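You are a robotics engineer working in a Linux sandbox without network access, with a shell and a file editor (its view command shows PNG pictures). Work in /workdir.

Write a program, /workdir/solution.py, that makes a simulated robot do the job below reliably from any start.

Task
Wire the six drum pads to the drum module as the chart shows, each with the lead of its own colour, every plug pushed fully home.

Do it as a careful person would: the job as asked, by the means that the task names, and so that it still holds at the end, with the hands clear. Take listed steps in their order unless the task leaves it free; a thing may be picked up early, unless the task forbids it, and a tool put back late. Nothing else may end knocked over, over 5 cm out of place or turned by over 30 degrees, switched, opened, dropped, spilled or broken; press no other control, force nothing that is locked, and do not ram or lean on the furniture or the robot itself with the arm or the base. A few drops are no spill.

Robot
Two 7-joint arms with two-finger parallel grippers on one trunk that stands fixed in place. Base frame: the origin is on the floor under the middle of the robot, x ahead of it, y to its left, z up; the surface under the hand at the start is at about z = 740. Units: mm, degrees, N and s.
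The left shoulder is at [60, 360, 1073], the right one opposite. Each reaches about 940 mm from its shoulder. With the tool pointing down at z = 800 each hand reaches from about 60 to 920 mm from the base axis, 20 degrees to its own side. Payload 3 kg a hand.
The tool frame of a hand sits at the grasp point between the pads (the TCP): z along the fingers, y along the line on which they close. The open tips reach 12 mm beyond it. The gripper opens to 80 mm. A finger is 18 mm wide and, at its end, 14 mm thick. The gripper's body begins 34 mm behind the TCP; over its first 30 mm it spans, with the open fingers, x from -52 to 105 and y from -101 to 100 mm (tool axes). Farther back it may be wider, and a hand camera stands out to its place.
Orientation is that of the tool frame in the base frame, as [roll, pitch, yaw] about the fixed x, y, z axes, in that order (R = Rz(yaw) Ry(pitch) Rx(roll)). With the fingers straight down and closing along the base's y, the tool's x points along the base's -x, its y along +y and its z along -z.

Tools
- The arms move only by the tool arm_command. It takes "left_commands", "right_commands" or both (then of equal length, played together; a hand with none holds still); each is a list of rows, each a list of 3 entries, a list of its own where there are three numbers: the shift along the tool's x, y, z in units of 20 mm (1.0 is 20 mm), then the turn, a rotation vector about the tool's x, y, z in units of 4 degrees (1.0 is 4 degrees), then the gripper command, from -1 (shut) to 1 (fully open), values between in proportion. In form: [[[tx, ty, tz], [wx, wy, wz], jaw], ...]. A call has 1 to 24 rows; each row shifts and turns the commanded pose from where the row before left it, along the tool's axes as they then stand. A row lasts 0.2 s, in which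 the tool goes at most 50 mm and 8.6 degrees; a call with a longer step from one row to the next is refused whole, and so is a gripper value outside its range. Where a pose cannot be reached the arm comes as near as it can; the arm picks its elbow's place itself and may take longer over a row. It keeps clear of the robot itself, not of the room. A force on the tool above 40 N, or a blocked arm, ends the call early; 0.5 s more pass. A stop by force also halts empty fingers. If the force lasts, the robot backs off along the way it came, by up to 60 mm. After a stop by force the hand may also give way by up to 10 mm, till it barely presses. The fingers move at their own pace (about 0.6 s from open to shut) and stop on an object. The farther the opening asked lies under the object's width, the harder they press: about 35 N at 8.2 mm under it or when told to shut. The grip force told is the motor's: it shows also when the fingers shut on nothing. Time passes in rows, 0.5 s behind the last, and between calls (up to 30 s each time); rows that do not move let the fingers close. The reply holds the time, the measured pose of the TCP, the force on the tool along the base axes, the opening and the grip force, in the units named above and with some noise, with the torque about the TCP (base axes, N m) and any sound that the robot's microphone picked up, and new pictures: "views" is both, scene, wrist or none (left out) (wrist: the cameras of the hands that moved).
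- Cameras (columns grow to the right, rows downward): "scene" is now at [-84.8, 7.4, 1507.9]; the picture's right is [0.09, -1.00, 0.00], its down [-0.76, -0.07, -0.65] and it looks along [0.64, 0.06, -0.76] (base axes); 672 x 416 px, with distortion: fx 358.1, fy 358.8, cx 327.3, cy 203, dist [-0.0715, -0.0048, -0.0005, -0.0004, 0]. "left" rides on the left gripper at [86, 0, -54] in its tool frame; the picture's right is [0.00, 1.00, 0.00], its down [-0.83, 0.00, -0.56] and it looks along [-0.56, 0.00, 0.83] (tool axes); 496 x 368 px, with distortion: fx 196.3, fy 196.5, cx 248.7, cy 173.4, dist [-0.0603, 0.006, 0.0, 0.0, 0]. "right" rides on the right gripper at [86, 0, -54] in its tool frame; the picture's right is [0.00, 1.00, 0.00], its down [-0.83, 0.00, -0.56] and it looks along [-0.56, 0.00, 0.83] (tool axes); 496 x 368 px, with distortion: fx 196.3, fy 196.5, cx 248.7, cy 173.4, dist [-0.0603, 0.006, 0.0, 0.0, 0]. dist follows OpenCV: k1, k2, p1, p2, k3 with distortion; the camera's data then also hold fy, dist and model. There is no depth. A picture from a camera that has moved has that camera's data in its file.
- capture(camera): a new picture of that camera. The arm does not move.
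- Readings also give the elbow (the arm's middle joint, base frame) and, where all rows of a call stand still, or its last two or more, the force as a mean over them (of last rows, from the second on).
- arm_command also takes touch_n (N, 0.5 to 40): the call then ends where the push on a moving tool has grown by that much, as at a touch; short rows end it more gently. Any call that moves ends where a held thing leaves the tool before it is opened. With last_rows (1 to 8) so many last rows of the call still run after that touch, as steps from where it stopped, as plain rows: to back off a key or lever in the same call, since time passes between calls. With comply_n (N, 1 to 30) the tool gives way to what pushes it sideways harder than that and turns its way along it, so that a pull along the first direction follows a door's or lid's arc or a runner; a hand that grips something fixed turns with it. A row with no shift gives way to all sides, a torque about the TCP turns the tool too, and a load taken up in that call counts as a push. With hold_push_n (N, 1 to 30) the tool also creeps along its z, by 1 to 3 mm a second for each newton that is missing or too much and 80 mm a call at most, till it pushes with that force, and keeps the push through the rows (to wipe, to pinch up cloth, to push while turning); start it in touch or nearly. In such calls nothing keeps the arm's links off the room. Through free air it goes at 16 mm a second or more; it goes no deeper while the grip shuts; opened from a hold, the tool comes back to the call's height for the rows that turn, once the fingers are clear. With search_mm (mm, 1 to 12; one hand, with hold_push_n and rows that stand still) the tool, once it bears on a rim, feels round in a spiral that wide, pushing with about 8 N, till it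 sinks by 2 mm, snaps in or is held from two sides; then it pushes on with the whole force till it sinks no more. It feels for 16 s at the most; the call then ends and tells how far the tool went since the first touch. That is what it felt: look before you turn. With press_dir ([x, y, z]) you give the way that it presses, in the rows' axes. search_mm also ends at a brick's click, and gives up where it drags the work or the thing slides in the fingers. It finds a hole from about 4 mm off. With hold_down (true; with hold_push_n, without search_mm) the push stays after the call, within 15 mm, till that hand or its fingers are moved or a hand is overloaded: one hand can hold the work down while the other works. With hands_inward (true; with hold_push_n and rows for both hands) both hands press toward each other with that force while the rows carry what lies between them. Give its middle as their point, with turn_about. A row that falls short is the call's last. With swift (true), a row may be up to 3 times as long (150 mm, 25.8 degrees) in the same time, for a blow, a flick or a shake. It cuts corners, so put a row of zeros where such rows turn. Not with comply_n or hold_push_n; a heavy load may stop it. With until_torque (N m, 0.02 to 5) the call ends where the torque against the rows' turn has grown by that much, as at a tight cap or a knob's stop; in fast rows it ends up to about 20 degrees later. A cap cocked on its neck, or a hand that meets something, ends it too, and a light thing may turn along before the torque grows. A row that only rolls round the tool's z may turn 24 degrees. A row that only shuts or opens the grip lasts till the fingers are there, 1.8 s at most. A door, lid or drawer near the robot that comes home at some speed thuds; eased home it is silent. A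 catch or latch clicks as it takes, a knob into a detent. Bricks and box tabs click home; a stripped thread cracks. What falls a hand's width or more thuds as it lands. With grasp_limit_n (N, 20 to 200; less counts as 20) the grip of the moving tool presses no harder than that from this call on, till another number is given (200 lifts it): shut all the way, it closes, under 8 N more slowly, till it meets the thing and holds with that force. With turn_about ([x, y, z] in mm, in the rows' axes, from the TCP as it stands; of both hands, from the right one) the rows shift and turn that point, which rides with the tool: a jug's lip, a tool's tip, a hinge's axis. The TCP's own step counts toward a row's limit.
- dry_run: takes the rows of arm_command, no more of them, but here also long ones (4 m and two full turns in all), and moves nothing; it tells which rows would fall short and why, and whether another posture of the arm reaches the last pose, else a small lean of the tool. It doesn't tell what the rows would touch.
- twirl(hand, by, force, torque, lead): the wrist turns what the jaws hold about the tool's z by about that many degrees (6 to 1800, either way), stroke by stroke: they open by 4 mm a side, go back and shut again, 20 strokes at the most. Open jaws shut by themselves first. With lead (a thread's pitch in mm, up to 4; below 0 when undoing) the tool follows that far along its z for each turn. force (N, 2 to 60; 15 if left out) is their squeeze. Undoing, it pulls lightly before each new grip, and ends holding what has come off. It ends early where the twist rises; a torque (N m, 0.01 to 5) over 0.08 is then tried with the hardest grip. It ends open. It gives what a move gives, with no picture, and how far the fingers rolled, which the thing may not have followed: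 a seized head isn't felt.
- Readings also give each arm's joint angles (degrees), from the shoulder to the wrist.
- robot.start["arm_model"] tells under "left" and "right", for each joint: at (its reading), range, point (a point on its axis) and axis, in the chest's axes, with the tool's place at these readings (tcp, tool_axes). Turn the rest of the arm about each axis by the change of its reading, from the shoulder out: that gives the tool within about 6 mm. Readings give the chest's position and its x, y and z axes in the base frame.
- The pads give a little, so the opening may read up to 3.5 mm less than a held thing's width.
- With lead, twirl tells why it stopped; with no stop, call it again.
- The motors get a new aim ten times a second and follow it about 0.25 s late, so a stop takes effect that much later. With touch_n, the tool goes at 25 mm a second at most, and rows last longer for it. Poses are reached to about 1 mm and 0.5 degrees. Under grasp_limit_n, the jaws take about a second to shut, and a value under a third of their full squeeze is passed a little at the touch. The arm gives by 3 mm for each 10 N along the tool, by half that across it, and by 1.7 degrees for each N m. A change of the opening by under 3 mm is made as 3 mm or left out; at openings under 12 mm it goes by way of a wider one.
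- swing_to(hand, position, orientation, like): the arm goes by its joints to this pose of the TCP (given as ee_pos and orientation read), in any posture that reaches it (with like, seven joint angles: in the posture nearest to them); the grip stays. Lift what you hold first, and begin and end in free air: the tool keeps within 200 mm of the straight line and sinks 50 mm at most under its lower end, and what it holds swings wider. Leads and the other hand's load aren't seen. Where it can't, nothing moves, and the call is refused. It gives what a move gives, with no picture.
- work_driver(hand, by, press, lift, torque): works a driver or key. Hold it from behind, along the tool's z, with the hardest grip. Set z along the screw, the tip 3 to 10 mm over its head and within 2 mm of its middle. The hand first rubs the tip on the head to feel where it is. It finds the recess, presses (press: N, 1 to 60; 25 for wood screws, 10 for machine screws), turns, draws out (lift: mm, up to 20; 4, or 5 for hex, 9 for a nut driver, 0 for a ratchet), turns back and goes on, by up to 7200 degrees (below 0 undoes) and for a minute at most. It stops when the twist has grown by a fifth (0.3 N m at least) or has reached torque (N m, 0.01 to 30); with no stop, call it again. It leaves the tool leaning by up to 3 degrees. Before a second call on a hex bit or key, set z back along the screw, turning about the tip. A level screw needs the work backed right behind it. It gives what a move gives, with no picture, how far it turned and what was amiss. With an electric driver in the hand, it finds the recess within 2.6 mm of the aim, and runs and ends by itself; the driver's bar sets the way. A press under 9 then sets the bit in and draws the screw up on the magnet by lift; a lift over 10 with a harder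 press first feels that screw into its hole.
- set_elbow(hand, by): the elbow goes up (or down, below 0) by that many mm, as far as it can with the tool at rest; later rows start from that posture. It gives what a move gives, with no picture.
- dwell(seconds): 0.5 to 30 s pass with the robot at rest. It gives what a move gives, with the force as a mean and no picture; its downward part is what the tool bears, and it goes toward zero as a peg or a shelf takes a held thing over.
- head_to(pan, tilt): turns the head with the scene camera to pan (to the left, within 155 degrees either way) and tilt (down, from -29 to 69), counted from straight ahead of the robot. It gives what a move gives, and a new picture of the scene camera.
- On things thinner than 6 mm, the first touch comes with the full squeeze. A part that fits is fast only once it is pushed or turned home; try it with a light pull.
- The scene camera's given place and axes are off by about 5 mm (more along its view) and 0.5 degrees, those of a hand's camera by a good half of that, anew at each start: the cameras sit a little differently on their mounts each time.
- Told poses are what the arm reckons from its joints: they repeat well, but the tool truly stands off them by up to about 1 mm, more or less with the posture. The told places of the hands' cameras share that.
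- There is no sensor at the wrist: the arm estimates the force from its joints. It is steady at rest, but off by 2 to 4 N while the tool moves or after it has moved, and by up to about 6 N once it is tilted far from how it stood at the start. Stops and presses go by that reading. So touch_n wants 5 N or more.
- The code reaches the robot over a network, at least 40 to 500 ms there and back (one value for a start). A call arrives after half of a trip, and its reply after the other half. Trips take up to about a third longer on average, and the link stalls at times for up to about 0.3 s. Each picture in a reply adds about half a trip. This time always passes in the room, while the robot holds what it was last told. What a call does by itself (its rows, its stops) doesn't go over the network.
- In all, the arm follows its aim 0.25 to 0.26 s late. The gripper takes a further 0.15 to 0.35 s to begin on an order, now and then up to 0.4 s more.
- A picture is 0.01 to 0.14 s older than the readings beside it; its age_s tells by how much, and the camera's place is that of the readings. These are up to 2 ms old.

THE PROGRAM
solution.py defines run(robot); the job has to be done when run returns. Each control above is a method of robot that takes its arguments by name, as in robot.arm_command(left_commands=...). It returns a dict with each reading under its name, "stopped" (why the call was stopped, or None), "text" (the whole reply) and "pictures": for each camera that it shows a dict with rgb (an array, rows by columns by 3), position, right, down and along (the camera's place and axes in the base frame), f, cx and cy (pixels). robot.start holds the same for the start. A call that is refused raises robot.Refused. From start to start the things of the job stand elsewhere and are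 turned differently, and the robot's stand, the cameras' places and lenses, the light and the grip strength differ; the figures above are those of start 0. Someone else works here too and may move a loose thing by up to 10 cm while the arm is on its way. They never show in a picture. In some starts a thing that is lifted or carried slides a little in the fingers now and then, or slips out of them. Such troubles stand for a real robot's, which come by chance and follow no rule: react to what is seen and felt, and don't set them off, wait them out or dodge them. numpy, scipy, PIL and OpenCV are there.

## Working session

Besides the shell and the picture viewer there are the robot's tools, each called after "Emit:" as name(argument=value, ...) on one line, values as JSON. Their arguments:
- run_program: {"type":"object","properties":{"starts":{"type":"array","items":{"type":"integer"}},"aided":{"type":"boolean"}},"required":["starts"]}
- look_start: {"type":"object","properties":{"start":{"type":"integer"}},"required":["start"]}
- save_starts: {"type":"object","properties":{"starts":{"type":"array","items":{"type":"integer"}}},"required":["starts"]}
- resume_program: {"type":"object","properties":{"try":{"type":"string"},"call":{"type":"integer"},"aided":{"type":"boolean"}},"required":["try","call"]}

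Start 0 reads:
time: 0.0
left_ee_pos: [521.4, 302.2, 1050.5]
left_orientation: [-180.0, 0.0, 180.0]
left_wrist_force: [0.0, 0.0, 0.0]
left_torque: [0.0, 0.0, 0.0]
left_finger_gap: 80.0
left_finger_force: 0.0
left_joint angles: [2.4, -12.8, 4.5, 136.0, 1.2, 56.7, 6.2]
left_elbow: [70.1, 352.8, 1399.2]
right_ee_pos: [481.3, -66.5, 1015.6]
right_orientation: [180.0, 0.1, 180.0]
right_wrist_force: [0.0, 0.0, 0.0]
right_torque: [0.0, 0.0, 0.0]
right_finger_gap: 80.0
right_finger_force: 0.0
right_joint angles: [28.1, -2.1, 6.8, 129.8, 0.2, 52.3, 34.7]
right_elbow: [117.1, -318.0, 1392.0]
chest position: [0.0, -0.0, 1073.0]
chest axes: [[1.0, 0.0, 0.0], [0.0, 1.0, 0.0], [0.0, 0.0, 1.0]]
head pan, tilt: [5.3, 49.7]
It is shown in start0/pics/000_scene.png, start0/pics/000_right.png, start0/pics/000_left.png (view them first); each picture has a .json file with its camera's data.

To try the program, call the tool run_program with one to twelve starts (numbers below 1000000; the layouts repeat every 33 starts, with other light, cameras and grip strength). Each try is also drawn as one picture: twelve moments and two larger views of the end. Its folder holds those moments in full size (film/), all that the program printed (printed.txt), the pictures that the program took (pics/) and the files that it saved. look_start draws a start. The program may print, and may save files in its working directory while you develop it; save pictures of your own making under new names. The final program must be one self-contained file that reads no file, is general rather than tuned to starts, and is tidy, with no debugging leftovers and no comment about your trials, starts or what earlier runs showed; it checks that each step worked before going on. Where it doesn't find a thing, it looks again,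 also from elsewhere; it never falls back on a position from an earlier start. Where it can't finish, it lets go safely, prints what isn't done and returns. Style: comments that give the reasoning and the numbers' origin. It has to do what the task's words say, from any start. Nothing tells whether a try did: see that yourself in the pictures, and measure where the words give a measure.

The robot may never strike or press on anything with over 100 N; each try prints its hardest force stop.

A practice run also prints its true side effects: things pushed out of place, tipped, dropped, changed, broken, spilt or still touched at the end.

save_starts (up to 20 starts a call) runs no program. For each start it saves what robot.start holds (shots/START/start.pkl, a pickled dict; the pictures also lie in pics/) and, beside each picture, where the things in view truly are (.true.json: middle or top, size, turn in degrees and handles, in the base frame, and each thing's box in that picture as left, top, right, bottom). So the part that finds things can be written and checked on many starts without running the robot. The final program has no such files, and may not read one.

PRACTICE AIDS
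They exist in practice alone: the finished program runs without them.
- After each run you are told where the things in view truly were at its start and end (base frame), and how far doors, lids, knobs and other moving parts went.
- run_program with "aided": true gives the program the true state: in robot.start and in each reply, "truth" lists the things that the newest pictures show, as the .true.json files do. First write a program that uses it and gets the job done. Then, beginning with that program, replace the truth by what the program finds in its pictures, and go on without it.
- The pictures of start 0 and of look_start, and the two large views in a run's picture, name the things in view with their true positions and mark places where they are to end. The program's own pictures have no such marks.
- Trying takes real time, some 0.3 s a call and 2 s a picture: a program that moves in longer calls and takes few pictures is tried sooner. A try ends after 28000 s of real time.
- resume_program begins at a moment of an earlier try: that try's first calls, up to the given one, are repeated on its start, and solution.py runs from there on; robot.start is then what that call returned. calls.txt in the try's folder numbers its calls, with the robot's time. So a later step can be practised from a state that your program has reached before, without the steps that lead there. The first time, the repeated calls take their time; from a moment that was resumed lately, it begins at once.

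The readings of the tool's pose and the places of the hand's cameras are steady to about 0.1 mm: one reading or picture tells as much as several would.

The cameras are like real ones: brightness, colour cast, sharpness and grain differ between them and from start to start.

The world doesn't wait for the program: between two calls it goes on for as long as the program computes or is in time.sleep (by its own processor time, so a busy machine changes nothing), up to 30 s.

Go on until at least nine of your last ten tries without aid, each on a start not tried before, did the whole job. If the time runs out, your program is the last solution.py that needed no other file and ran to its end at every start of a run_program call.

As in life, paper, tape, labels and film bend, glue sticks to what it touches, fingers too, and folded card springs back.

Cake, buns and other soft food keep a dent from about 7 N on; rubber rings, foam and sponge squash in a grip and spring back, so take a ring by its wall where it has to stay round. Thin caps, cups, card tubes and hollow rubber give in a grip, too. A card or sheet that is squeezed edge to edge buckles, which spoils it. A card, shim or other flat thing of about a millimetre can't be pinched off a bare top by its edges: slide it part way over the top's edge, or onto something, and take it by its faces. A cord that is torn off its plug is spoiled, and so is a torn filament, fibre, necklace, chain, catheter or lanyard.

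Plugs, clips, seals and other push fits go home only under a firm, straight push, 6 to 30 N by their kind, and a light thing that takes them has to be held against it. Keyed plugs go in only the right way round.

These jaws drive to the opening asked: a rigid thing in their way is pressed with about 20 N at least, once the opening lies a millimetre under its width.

```bash
cd /workdir; ls -laR . | head -50; cat start0/pics/*.json; nproc; free -g; python3 -c "import cv2, scipy, numpy, sys; print(cv2.__version__, scipy.__version__, numpy.__version__, sys.version)"; pip list 2>/dev/null
```

```text
.:
total 16
drwxr-xr-x  4 agent agent 4096 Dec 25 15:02 .
drwxr-xr-x 22 root  root  4096 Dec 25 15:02 ..
drwxr-xr-x  2 agent agent 4096 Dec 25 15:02 pics
drwxr-xr-x  3 agent agent 4096 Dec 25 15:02 start0

./pics:
total 8
drwxr-xr-x 2 agent agent 4096 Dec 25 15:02 .
drwxr-xr-x 4 agent agent 4096 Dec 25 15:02 ..

./start0:
total 12
drwxr-xr-x 3 agent agent 4096 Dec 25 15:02 .
drwxr-xr-x 4 agent agent 4096 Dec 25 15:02 ..
drwxr-xr-x 2 agent agent 4096 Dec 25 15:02 pics

./start0/pics:
total 924
drwxr-xr-x 2 agent agent   4096 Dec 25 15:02 .
drwxr-xr-x 3 agent agent   4096 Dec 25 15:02 ..
-rw-r--r-- 1 agent agent    265 Jan  1  1970 000_left.json
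-rw-r--r-- 1 agent agent 262026 Jan  1  1970 000_left.png
-rw-r--r-- 1 agent agent    264 Jan  1  1970 000_right.json
-rw-r--r-- 1 agent agent 271695 Jan  1  1970 000_right.png
-rw-r--r-- 1 agent agent    274 Jan  1  1970 000_scene.json
-rw-r--r-- 1 agent agent 388920 Jan  1  1970 000_scene.png
{"position": [435.2, 303.1, 1105.2], "right": [-0.0002, 1.0, 0.0004], "down": [0.8274, -0.0001, 0.5618], "along": [0.5618, 0.0004, -0.8274], "f": 196.3, "cx": 248.7, "cy": 173.4, "fy": 196.5, "dist": [-0.0603, 0.006, 0.0, 0.0, 0], "model": "radial", "age_s": 0.024}{"position": [393.9, -66.8, 1069.9], "right": [-0.0009, 1.0, -0.0005], "down": [0.8264, 0.001, 0.5631], "along": [0.5631, 0.0001, -0.8264], "f": 196.3, "cx": 248.7, "cy": 173.4, "fy": 196.5, "dist": [-0.0603, 0.006, 0.0, 0.0, 0], "model": "radial", "age_s": 0.033}{"position": [-84.8, 7.4, 1507.9], "right": [0.0928, -0.9957, 0.0], "down": [-0.759, -0.0707, -0.6473], "along": [0.6445, 0.0601, -0.7623], "f": 358.1, "cx": 327.3, "cy": 203.0, "fy": 358.8, "dist": [-0.0715, -0.0048, -0.0005, -0.0004, 0], "model": "radial", "age_s": 0.028}2
               total        used        free      shared  buff/cache   available
Mem:               3           0           3           0           0           3
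Swap:              0           0           0
4.12.0 1.16.1 2.3.5 3.13.15 (main, Aug  5 2026, 12:25:43) [GCC 15.3.0]
```

View /workdir/start0/pics/000_scene.png

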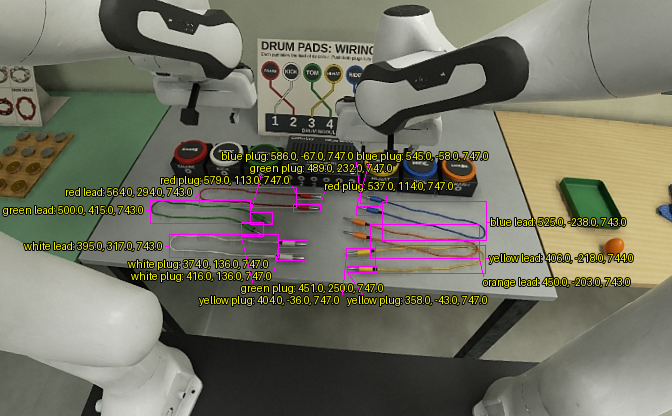

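View /workdir/start0/pics/000_right.png

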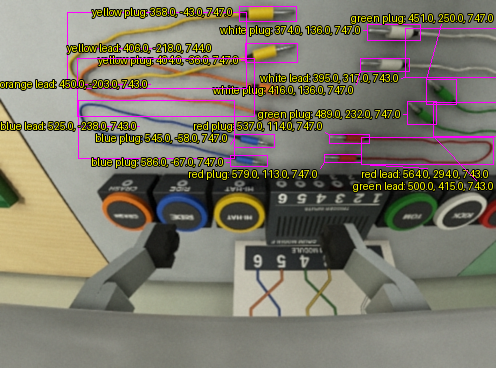

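View /workdir/start0/pics/000_left.png

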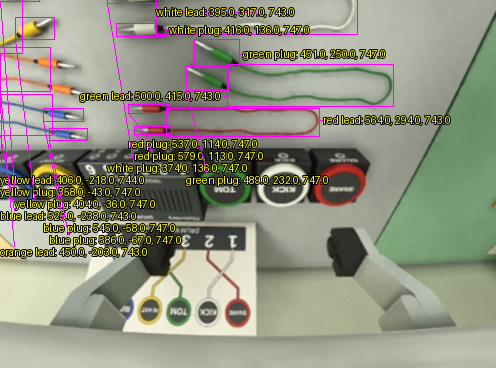

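Emit:
save_starts(starts=[0,1,2,3,4,5,6,7,8,9,10,11])

```text
shots/0: start.pkl, pics/000_scene.true.json, pics/000_right.true.json, pics/000_left.true.json
shots/1: start.pkl, pics/000_scene.true.json, pics/000_right.true.json, pics/000_left.true.json
shots/2: start.pkl, pics/000_scene.true.json, pics/000_right.true.json, pics/000_left.true.json
shots/3: start.pkl, pics/000_scene.true.json, pics/000_right.true.json, pics/000_left.true.json
shots/4: start.pkl, pics/000_scene.true.json, pics/000_right.true.json, pics/000_left.true.json
shots/5: start.pkl, pics/000_scene.true.json, pics/000_right.true.json, pics/000_left.true.json
shots/6: start.pkl, pics/000_scene.true.json, pics/000_right.true.json, pics/000_left.true.json
shots/7: start.pkl, pics/000_scene.true.json, pics/000_right.true.json, pics/000_left.true.json
shots/8: start.pkl, pics/000_scene.true.json, pics/000_right.true.json, pics/000_left.true.json
shots/9: start.pkl, pics/000_scene.true.json, pics/000_right.true.json, pics/000_left.true.json
shots/10: start.pkl, pics/000_scene.true.json, pics/000_right.true.json, pics/000_left.true.json
shots/11: start.pkl, pics/000_scene.true.json, pics/000_right.true.json, pics/000_left.true.json
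```

Emit:
look_start(start=1)

```text
time: 0.0
left_ee_pos: [442.6, 326.8, 1098.6]
left_orientation: [180.0, 0.1, 180.0]
left_wrist_force: [0.0, 0.0, 0.0]
left_torque: [0.0, 0.0, 0.0]
left_finger_gap: 80.0
left_finger_force: 0.0
left_joint angles: [2.8, -30.3, 1.9, 144.5, 1.1, 65.8, 4.1]
left_elbow: [-28.0, 362.1, 1387.0]
right_ee_pos: [673.1, -108.5, 1082.7]
right_orientation: [-180.0, 0.0, -180.0]
right_wrist_force: [0.0, 0.0, 0.0]
right_torque: [0.0, 0.0, 0.0]
right_finger_gap: 80.0
right_finger_force: 0.0
right_joint angles: [18.3, 20.0, 4.8, 89.8, -1.7, 70.3, 23.4]
right_elbow: [233.8, -294.8, 1342.0]
chest position: [-0.0, 0.0, 1073.0]
chest axes: [[1.0, 0.0, 0.0], [0.0, 1.0, 0.0], [0.0, 0.0, 1.0]]
head pan, tilt: [4.6, 52.2]
pictures: runs/002_start1/pics/000_scene.png, runs/002_start1/pics/000_right.png, runs/002_start1/pics/000_left.png
```

```bash
cd /workdir; ls -R shots/0 runs; python3 -c "
import json
for c in ['scene','right']:
    d=json.load(open(f'shots/0/pics/000_{c}.true.json'))
    print(c, type(d))
    for t in (d if isinstance(d,list) else d.items()): print(t)
"; python3 -c "
import pickle
d=pickle.load(open('shots/0/start.pkl','rb'))
for k,v in d.items():
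    if k!='pictures': print(k, ':', v)
for k,v in d['pictures'].items(): print(k, {a:(b if a!='rgb' else b.shape) for a,b in v.items()})
"
```

```text
runs:
002_start1

runs/002_start1:
pics

runs/002_start1/pics:
000_left.json
000_left.png
000_right.json
000_right.png
000_scene.json
000_scene.png

shots/0:
pics
start.pkl

shots/0/pics:
000_left.json
000_left.png
000_left.true.json
000_right.json
000_right.png
000_right.true.json
000_scene.json
000_scene.png
000_scene.true.json
scene <class 'dict'>
('time_s', 0.0)
('things', [{'name': 'red lead', 'centre': [564.0, 294.0, 743.0], 'corners': [[538.0, 149.0, 747.0], [580.0, 148.0, 747.0], [581.0, 424.0, 742.0], [552.0, 424.0, 742.0]], 'top_z': 747.0, 'box': [199, 187, 296, 207]}, {'name': 'red plug', 'centre': [537.0, 114.0, 747.0], 'size': [14.0, 14.0, 74.0], 'yaw': 158.0, 'tilt': 90, 'foot_top_z': [740.0, 754.0], 'box': [293, 204, 320, 211]}, {'name': 'red plug', 'centre': [579.0, 113.0, 747.0], 'size': [14.0, 14.0, 74.0], 'yaw': 171.0, 'tilt': 90, 'foot_top_z': [740.0, 755.0], 'box': [296, 193, 321, 199]}, {'name': 'white lead', 'centre': [395.0, 317.0, 743.0], 'corners': [[374.0, 171.0, 747.0], [416.0, 171.0, 747.0], [412.0, 447.0, 742.0], [377.0, 447.0, 742.0]], 'top_z': 747.0, 'box': [169, 234, 278, 257]}, {'name': 'white plug', 'centre': [374.0, 136.0, 747.0], 'size': [14.0, 14.0, 74.0], 'yaw': 7.0, 'tilt': 90, 'foot_top_z': [740.0, 755.0], 'box': [275, 253, 305, 260]}, {'name': 'white plug', 'centre': [416.0, 136.0, 747.0], 'size': [14.0, 14.0, 74.0], 'yaw': 175.0, 'tilt': 90, 'foot_top_z': [740.0, 755.0], 'box': [278, 240, 307, 247]}, {'name': 'green lead', 'centre': [500.0, 415.0, 743.0], 'corners': [[504.0, 263.0, 747.0], [525.0, 541.0, 742.0], [486.0, 543.0, 742.0], [467.0, 282.0, 747.0]], 'top_z': 747.0, 'box':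 [150, 200, 250, 223]}, {'name': 'green plug', 'centre': [451.0, 250.0, 747.0], 'size': [14.0, 14.0, 74.0], 'yaw': -24.0, 'tilt': 90, 'foot_top_z': [740.0, 755.0], 'box': [241, 222, 263, 236]}, {'name': 'green plug', 'centre': [489.0, 232.0, 747.0], 'size': [14.0, 14.0, 74.0], 'yaw': 151.0, 'tilt': 90, 'foot_top_z': [740.0, 755.0], 'box': [250, 212, 272, 224]}, {'name': 'yellow lead', 'centre': [406.0, -218.0, 744.0], 'corners': [[412.0, -348.0, 742.0], [436.0, -346.0, 742.0], [412.0, -70.0, 747.0], [360.0, -78.0, 747.0]], 'top_z': 747.0, 'box': [375, 245, 485, 273]}, {'name': 'yellow plug', 'centre': [358.0, -43.0, 747.0], 'size': [14.0, 14.0, 74.0], 'yaw': 174.0, 'tilt': 90, 'foot_top_z': [740.0, 754.0], 'box': [347, 266, 377, 272]}, {'name': 'yellow plug', 'centre': [404.0, -36.0, 747.0], 'size': [14.0, 14.0, 74.0], 'yaw': 14.0, 'tilt': 90, 'foot_top_z': [739.0, 755.0], 'box': [346, 248, 375, 255]}, {'name': 'blue lead', 'centre': [525.0, -238.0, 743.0], 'corners': [[515.0, -363.0, 742.0], [578.0, -101.0, 747.0], [537.0, -92.0, 747.0], [478.0, -356.0, 742.0]], 'top_z': 747.0, 'box': [382, 201, 486, 240]}, {'name': 'blue plug', 'centre': [545.0, -58.0, 747.0], 'size': [14.0, 14.0, 74.0], 'yaw': -6.0, 'tilt': 90, 'foot_top_z': [740.0, 755.0], 'box': [356, 206, 382, 215]}, {'name': 'blue plug', 'centre': [586.0, -67.0, 747.0], 'size': [14.0, 14.0, 74.0], 'yaw': 164.0, 'tilt': 90, 'foot_top_z': [740.0, 755.0], 'box': [360, 195, 386, 203]}, {'name': 'orange lead', 'centre': [450.0, -203.0, 743.0], 'corners': [[453.0, -332.0, 746.0], [492.0, -57.0, 747.0], [451.0, -62.0, 747.0], [427.0, -330.0, 746.0]], 'top_z': 747.0, 'box': [370, 224, 479, 258]}])
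right <class 'dict'>
('time_s', 0.0)
('things', [{'name': 'red lead', 'centre': [564.0, 294.0, 743.0], 'corners': [[538.0, 149.0, 747.0], [580.0, 148.0, 747.0], [581.0, 424.0, 742.0], [552.0, 424.0, 742.0]], 'top_z': 747.0, 'box': [361, 137, 493, 164]}, {'name': 'red plug', 'centre': [537.0, 114.0, 747.0], 'size': [14.0, 14.0, 74.0], 'yaw': 158.0, 'tilt': 90, 'foot_top_z': [740.0, 754.0], 'box': [329, 134, 369, 143]}, {'name': 'red plug', 'centre': [579.0, 113.0, 747.0], 'size': [14.0, 14.0, 74.0], 'yaw': 171.0, 'tilt': 90, 'foot_top_z': [740.0, 755.0], 'box': [324, 154, 361, 162]}, {'name': 'white lead', 'centre': [395.0, 317.0, 743.0], 'corners': [[374.0, 171.0, 747.0], [416.0, 171.0, 747.0], [412.0, 447.0, 742.0], [377.0, 447.0, 742.0]], 'top_z': 747.0, 'box': [405, 28, 518, 77]}, {'name': 'white plug', 'centre': [374.0, 136.0, 747.0], 'size': [14.0, 14.0, 74.0], 'yaw': 7.0, 'tilt': 90, 'foot_top_z': [740.0, 755.0], 'box': [367, 24, 420, 40]}, {'name': 'white plug', 'centre': [416.0, 136.0, 747.0], 'size': [14.0, 14.0, 74.0], 'yaw': 175.0, 'tilt': 90, 'foot_top_z': [740.0, 755.0], 'box': [360, 58, 409, 71]}, {'name': 'green lead', 'centre': [500.0, 415.0, 743.0], 'corners': [[504.0, 263.0, 747.0], [525.0, 541.0, 742.0], [486.0, 543.0, 742.0], [467.0, 282.0, 747.0]], 'top_z': 747.0, 'box': [433, 102, 520, 136]}, {'name': 'green plug', 'centre': [451.0, 250.0, 747.0], 'size': [14.0, 14.0, 74.0], 'yaw': -24.0, 'tilt': 90, 'foot_top_z': [740.0, 755.0], 'box': [426, 79, 456, 104]}, {'name': 'green plug', 'centre': [489.0, 232.0, 747.0], 'size': [14.0, 14.0, 74.0], 'yaw': 151.0, 'tilt': 90, 'foot_top_z': [740.0, 755.0], 'box': [407, 101, 436, 124]}, {'name': 'yellow lead', 'centre': [406.0, -218.0, 744.0], 'corners': [[412.0, -348.0, 742.0], [436.0, -346.0, 742.0], [412.0,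 -70.0, 747.0], [360.0, -78.0, 747.0]], 'top_z': 747.0, 'box': [67, 12, 246, 88]}, {'name': 'yellow plug', 'centre': [358.0, -43.0, 747.0], 'size': [14.0, 14.0, 74.0], 'yaw': 174.0, 'tilt': 90, 'foot_top_z': [740.0, 754.0], 'box': [239, 6, 296, 21]}, {'name': 'yellow plug', 'centre': [404.0, -36.0, 747.0], 'size': [14.0, 14.0, 74.0], 'yaw': 14.0, 'tilt': 90, 'foot_top_z': [739.0, 755.0], 'box': [245, 43, 297, 62]}, {'name': 'blue lead', 'centre': [525.0, -238.0, 743.0], 'corners': [[515.0, -363.0, 742.0], [578.0, -101.0, 747.0], [537.0, -92.0, 747.0], [478.0, -356.0, 742.0]], 'top_z': 747.0, 'box': [78, 100, 234, 158]}, {'name': 'blue plug', 'centre': [545.0, -58.0, 747.0], 'size': [14.0, 14.0, 74.0], 'yaw': -6.0, 'tilt': 90, 'foot_top_z': [740.0, 755.0], 'box': [234, 134, 274, 147]}, {'name': 'blue plug', 'centre': [586.0, -67.0, 747.0], 'size': [14.0, 14.0, 74.0], 'yaw': 164.0, 'tilt': 90, 'foot_top_z': [740.0, 755.0], 'box': [230, 155, 267, 166]}, {'name': 'orange lead', 'centre': [450.0, -203.0, 743.0], 'corners': [[453.0, -332.0, 746.0], [492.0, -57.0, 747.0], [451.0, -62.0, 747.0], [427.0, -330.0, 746.0]], 'top_z': 747.0, 'box': [77, 58, 254, 116]}])
stopped : None
text : time: 0.0
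left_ee_pos: [521.4, 302.2, 1050.5]
left_orientation: [-180.0, 0.0, 180.0]
left_wrist_force: [0.0, 0.0, 0.0]
left_torque: [0.0, 0.0, 0.0]
left_finger_gap: 80.0
left_finger_force: 0.0
left_joint angles: [2.4, -12.8, 4.5, 136.0, 1.2, 56.7, 6.2]
left_elbow: [70.1, 352.8, 1399.2]
right_ee_pos: [481.3, -66.5, 1015.6]
right_orientation: [180.0, 0.1, 180.0]
right_wrist_force: [0.0, 0.0, 0.0]
right_torque: [0.0, 0.0, 0.0]
right_finger_gap: 80.0
right_finger_force: 0.0
right_joint angles: [28.1, -2.1, 6.8, 129.8, 0.2, 52.3, 34.7]
right_elbow: [117.1, -318.0, 1392.0]
chest position: [0.0, -0.0, 1073.0]
chest axes: [[1.0, 0.0, 0.0], [0.0, 1.0, 0.0], [0.0, 0.0, 1.0]]
head pan, tilt: [5.3, 49.7]
time : 0.0
left_ee_pos : [521.4, 302.2, 1050.5]
left_orientation : [-180.0, 0.0, 180.0]
left_wrist_force : [0.0, 0.0, 0.0]
left_torque : [0.0, 0.0, 0.0]
left_finger_gap : 80.0
left_finger_force : 0.0
left_joint angles : [2.4, -12.8, 4.5, 136.0, 1.2, 56.7, 6.2]
left_elbow : [70.1, 352.8, 1399.2]
right_ee_pos : [481.3, -66.5, 1015.6]
right_orientation : [180.0, 0.1, 180.0]
right_wrist_force : [0.0, 0.0, 0.0]
right_torque : [0.0, 0.0, 0.0]
right_finger_gap : 80.0
right_finger_force : 0.0
right_joint angles : [28.1, -2.1, 6.8, 129.8, 0.2, 52.3, 34.7]
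right_elbow : [117.1, -318.0, 1392.0]
chest position : [0.0, -0.0, 1073.0]
chest axes : [[1.0, 0.0, 0.0], [0.0, 1.0, 0.0], [0.0, 0.0, 1.0]]
head pan, tilt : [5.3, 49.7]
arm_model : {'left': {'at': [2.44, -12.76, 4.52, 136.03, 1.19, 56.74, 6.18], 'range': [[-164.0, 164.0], [-99.0, 99.0], [-164.0, 164.0], [6.0, 174.0], [-164.0, 164.0], [-33.0, 179.0], [-209.0, 119.0]], 'point': [[60.0, 360.0, 0.0], [60.0, 360.0, 0.0], [-9.7, 363.0, 308.2], [70.2, 353.1, 326.4], [434.1, 311.9, 184.4], [434.1, 311.9, 184.4], [521.5, 302.4, 77.4]], 'axis': [[0.0, 0.0, -1.0], [0.0425, 0.9991, 0.0], [0.2206, -0.0094, -0.9753], [0.1192, 0.9927, 0.0174], [-0.8309, 0.0901, 0.5491], [0.1079, 0.9942, 0.0], [0.0008, -0.0001, 1.0]], 'slides': [False, False, False, False, False, False, False], 'tcp': [521.4, 302.4, -22.6], 'tool_axes': [[-1.0, 0.0001, 0.0008], [0.0001, 1.0, 0.0001], [-0.0008, 0.0001, -1.0]]}, 'right': {'at': [28.06, -2.12, 6.8, 129.75, 0.22, 52.33, 34.68], 'range': [[-164.0, 164.0], [-99.0, 99.0], [-164.0, 164.0], [6.0, 174.0], [-164.0, 164.0], [-33.0, 179.0], [-209.0, 119.0]], 'point': [[60.0, -360.0, 0.0], [60.0, -360.0, 0.0], [49.7, -365.5, 315.8], [117.3, -318.4, 318.8], [408.6, -116.4, 149.6], [408.6, -116.4, 149.6], [481.1, -66.4, 42.6]], 'axis': [[0.0, 0.0, 1.0], [-0.4704, 0.8825, 0.0], [-0.0327, -0.0174, 0.9993], [-0.5715, 0.8206, -0.0044], [0.6513, 0.4503, -0.6108], [-0.5696, 0.8219, -0.0014], [0.0011, -0.0009, -1.0]], 'slides': [False, False, False, False, False, False, False], 'tcp': [481.2, -66.5, -57.4], 'tool_axes': [[-1.0, -0.0007, -0.0011], [-0.0007, 1.0, -0.0009], [0.0011, -0.0009, -1.0]]}}
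scene {'position': array([ -84.8,    7.4, 1507.9]), 'right': array([ 0.0928, -0.9957,  0.    ]), 'down': array([-0.759 , -0.0707, -0.6473]), 'along': array([ 0.6445,  0.0601, -0.7623]), 'f': 358.1, 'cx': 327.3, 'cy': 203.0, 'fy': 358.8, 'dist': array([-0.0715, -0.0048, -0.0005, -0.0004,  0.    ]), 'model': 'radial', 'age_s': 0.028, 'rgb': (416, 672, 3)}
right {'position': array([ 393.9,  -66.8, 1069.9]), 'right': array([-9.e-04,  1.e+00, -5.e-04]), 'down': array([0.8264, 0.001 , 0.5631]), 'along': array([ 5.631e-01,  1.000e-04, -8.264e-01]), 'f': 196.3, 'cx': 248.7, 'cy': 173.4, 'fy': 196.5, 'dist': array([-0.0603,  0.006 ,  0.    ,  0.    ,  0.    ]), 'model': 'radial', 'age_s': 0.033, 'rgb': (368, 496, 3)}
left {'position': array([ 435.2,  303.1, 1105.2]), 'right': array([-2.e-04,  1.e+00,  4.e-04]), 'down': array([ 8.274e-01, -1.000e-04,  5.618e-01]), 'along': array([ 5.618e-01,  4.000e-04, -8.274e-01]), 'f': 196.3, 'cx': 248.7, 'cy': 173.4, 'fy': 196.5, 'dist': array([-0.0603,  0.006 ,  0.    ,  0.    ,  0.    ]), 'model': 'radial', 'age_s': 0.024, 'rgb': (368, 496, 3)}
```

```bash
cd /workdir; mkdir -p v; python3 -c "
import pickle, cv2, numpy as np
ims=[]
for s in range(12):
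    d=pickle.load(open(f'shots/{s}/start.pkl','rb'))
    ims.append(d['pictures']['scene']['rgb'][:,:,::-1])
cv2.imwrite('v/a.png', np.vstack([np.hstack(ims[i:i+2]) for i in range(0,6,2)]))
cv2.imwrite('v/b.png', np.vstack([np.hstack(ims[i:i+2]) for i in range(6,12,2)]))
cv2.imwrite('v/c.png', cv2.resize(ims[0][20:320,110:560],None,fx=3.4,fy=3.4,interpolation=cv2.INTER_CUBIC))
"
```

```text
(no output)
```

View /workdir/v/a.png

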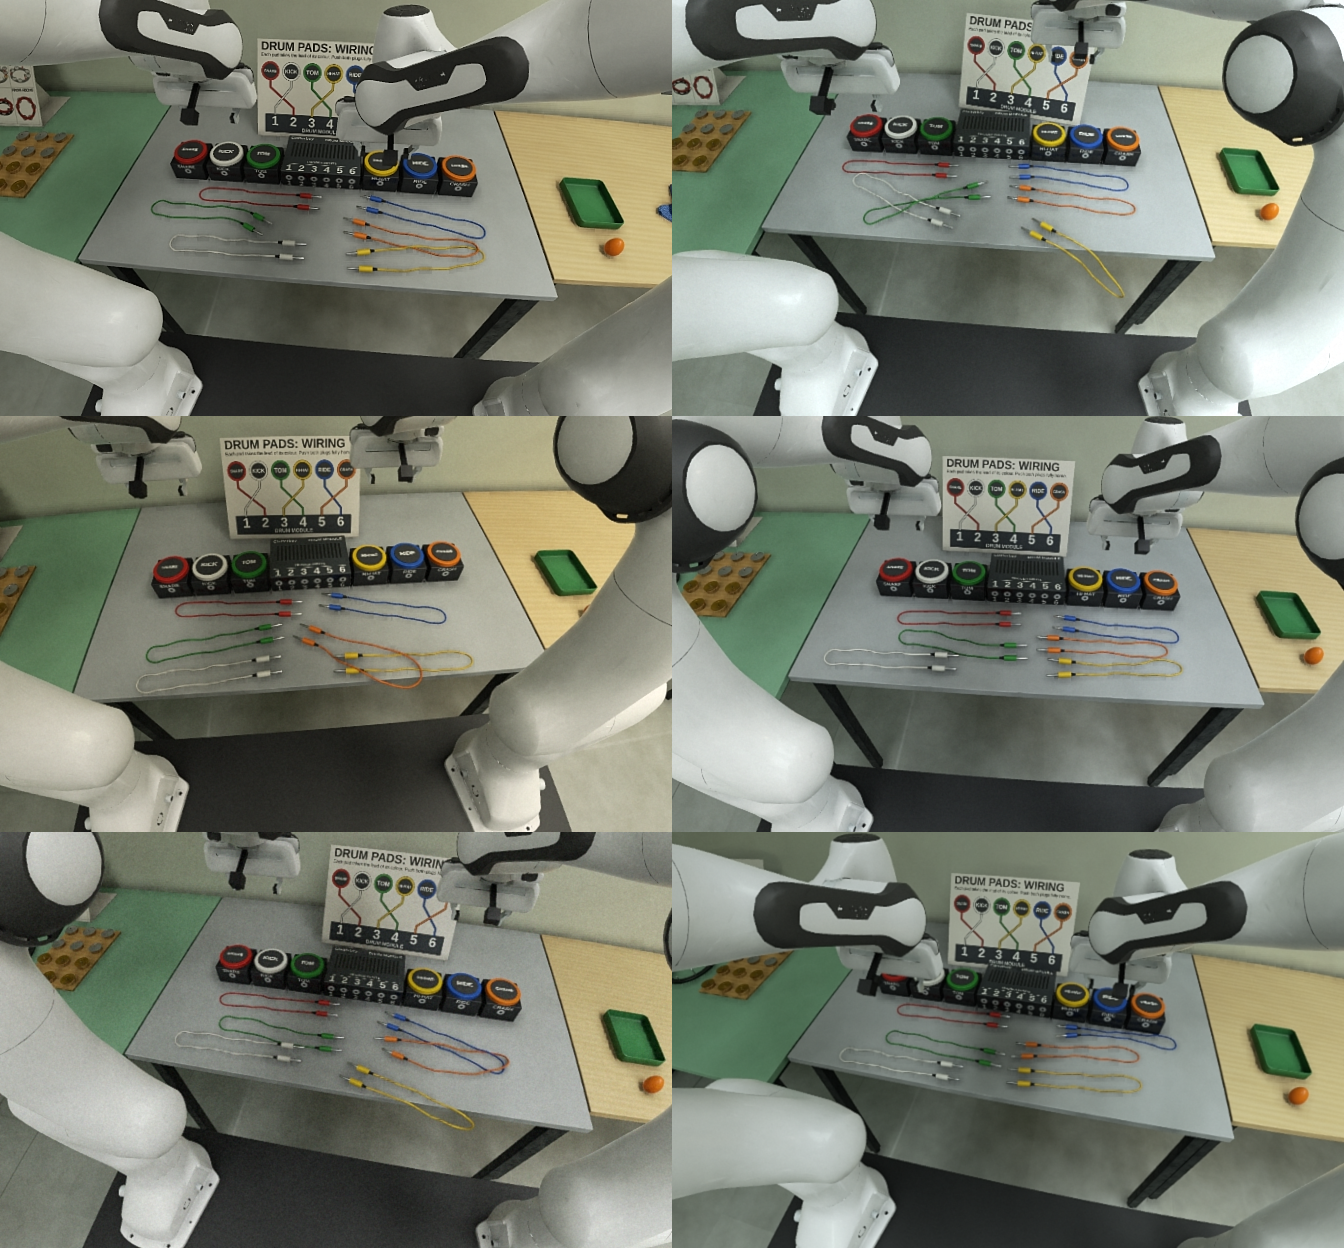

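View /workdir/v/c.png

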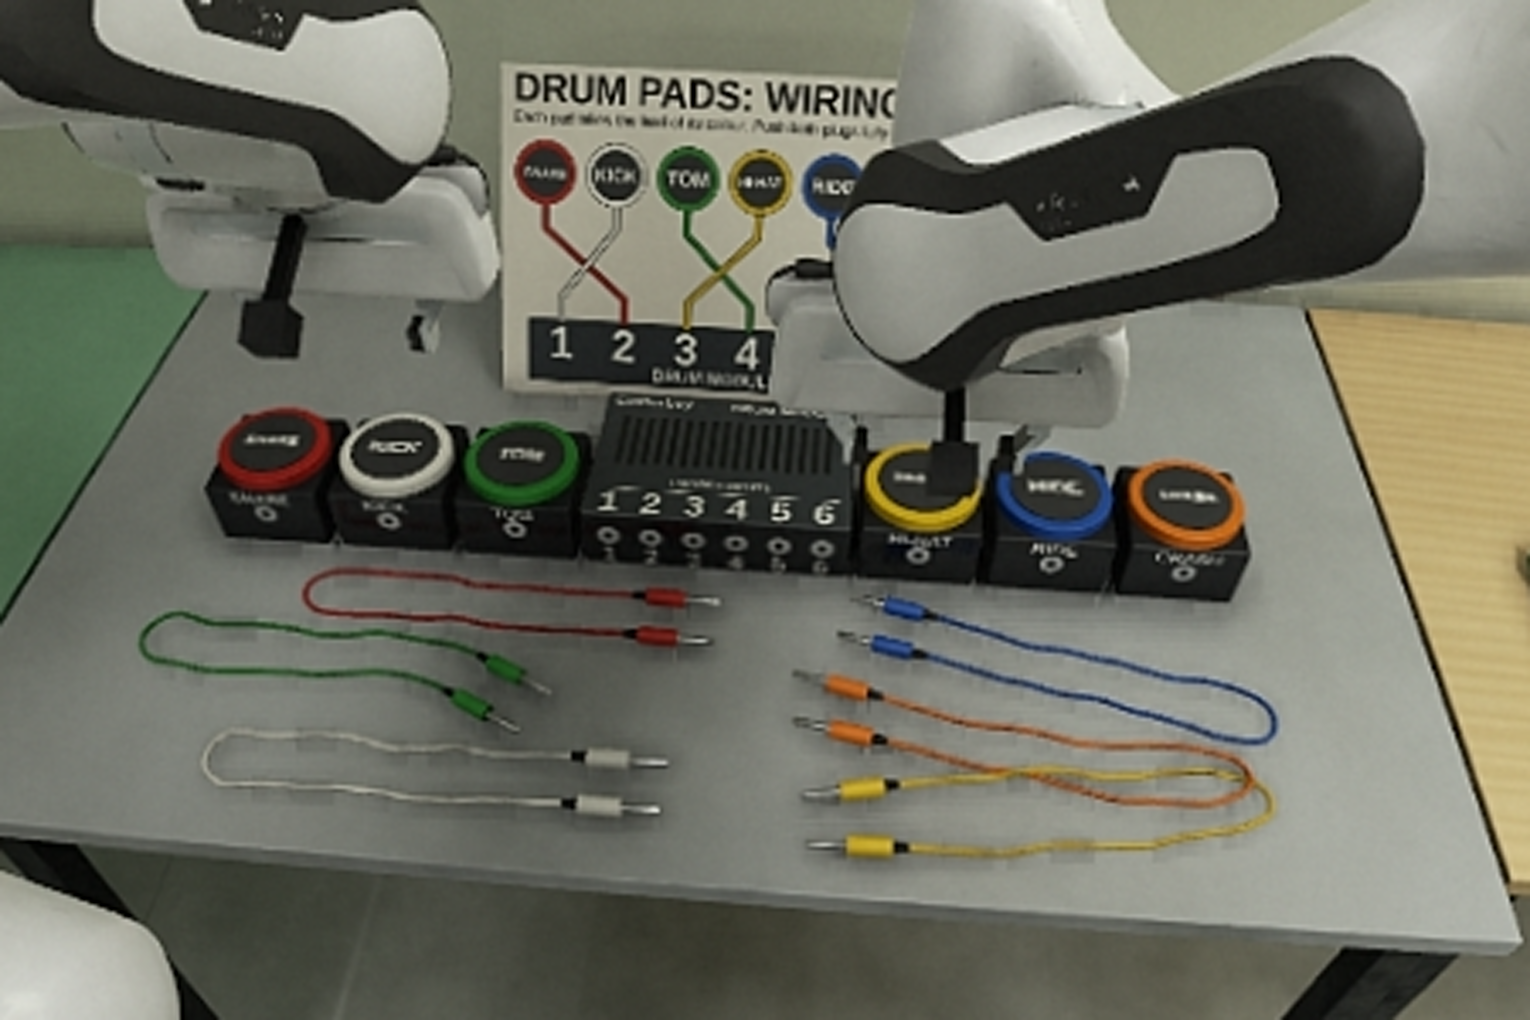

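Emit:
save_starts(starts=[12,13,14,15,16,17,18,19,20,21,22,23,24,25,26,27,28,29,30,31])

```text
shots/12: start.pkl, pics/000_scene.true.json, pics/000_right.true.json, pics/000_left.true.json
shots/13: start.pkl, pics/000_scene.true.json, pics/000_right.true.json, pics/000_left.true.json
shots/14: start.pkl, pics/000_scene.true.json, pics/000_right.true.json, pics/000_left.true.json
shots/15: start.pkl, pics/000_scene.true.json, pics/000_right.true.json, pics/000_left.true.json
shots/16: start.pkl, pics/000_scene.true.json, pics/000_right.true.json, pics/000_left.true.json
shots/17: start.pkl, pics/000_scene.true.json, pics/000_right.true.json, pics/000_left.true.json
shots/18: start.pkl, pics/000_scene.true.json, pics/000_right.true.json, pics/000_left.true.json
shots/19: start.pkl, pics/000_scene.true.json, pics/000_right.true.json, pics/000_left.true.json
shots/20: start.pkl, pics/000_scene.true.json, pics/000_right.true.json, pics/000_left.true.json
shots/21: start.pkl, pics/000_scene.true.json, pics/000_right.true.json, pics/000_left.true.json
shots/22: start.pkl, pics/000_scene.true.json, pics/000_right.true.json, pics/000_left.true.json
shots/23: start.pkl, pics/000_scene.true.json, pics/000_right.true.json, pics/000_left.true.json
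shots/24: start.pkl, pics/000_scene.true.json, pics/000_right.true.json, pics/000_left.true.json
shots/25: start.pkl, pics/000_scene.true.json, pics/000_right.true.json, pics/000_left.true.json
shots/26: start.pkl, pics/000_scene.true.json, pics/000_right.true.json, pics/000_left.true.json
shots/27: start.pkl, pics/000_scene.true.json, pics/000_right.true.json, pics/000_left.true.json
shots/28: start.pkl, pics/000_scene.true.json, pics/000_right.true.json, pics/000_left.true.json
shots/29: start.pkl, pics/000_scene.true.json, pics/000_right.true.json, pics/000_left.true.json
shots/30: start.pkl, pics/000_scene.true.json, pics/000_right.true.json, pics/000_left.true.json
shots/31: start.pkl, pics/000_scene.true.json, pics/000_right.true.json, pics/000_left.true.json
```

Emit:
save_starts(starts=[32,33,34])

```text
shots/32: start.pkl, pics/000_scene.true.json, pics/000_right.true.json, pics/000_left.true.json
shots/33: start.pkl, pics/000_scene.true.json, pics/000_right.true.json, pics/000_left.true.json
shots/34: start.pkl, pics/000_scene.true.json, pics/000_right.true.json, pics/000_left.true.json
```

```bash
cd /workdir; python3 -c "
import pickle, cv2, numpy as np
ims=[]
for s in range(35):
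    d=pickle.load(open(f'shots/{s}/start.pkl','rb'))
    im=d['pictures']['scene']['rgb'][:320,80:600,::-1].copy()
    cv2.putText(im,str(s),(5,20),0,0.7,(0,0,255),2)
    ims.append(im)
ims.append(ims[0]*0)
cv2.imwrite('v/a.png', np.vstack([np.hstack(ims[i:i+3]) for i in range(6,21,3)]))
cv2.imwrite('v/b.png', np.vstack([np.hstack(ims[i:i+3]) for i in range(21,36,3)]))
"
python3 -c "
import json,glob
names=set()
for f in glob.glob('/workdir/shots/*/pics/*.true.json'):
    d=json.load(open(f))
    for t in d['things']: names.add(t['name'])
    for k in d: names.add('K:'+k)
print(names)
"
```

```text
{'red plug', 'green lead', 'white lead', 'blue lead', 'red lead', 'orange lead', 'yellow plug', 'blue plug', 'white plug', 'K:time_s', 'yellow lead', 'K:things', 'green plug'}
```

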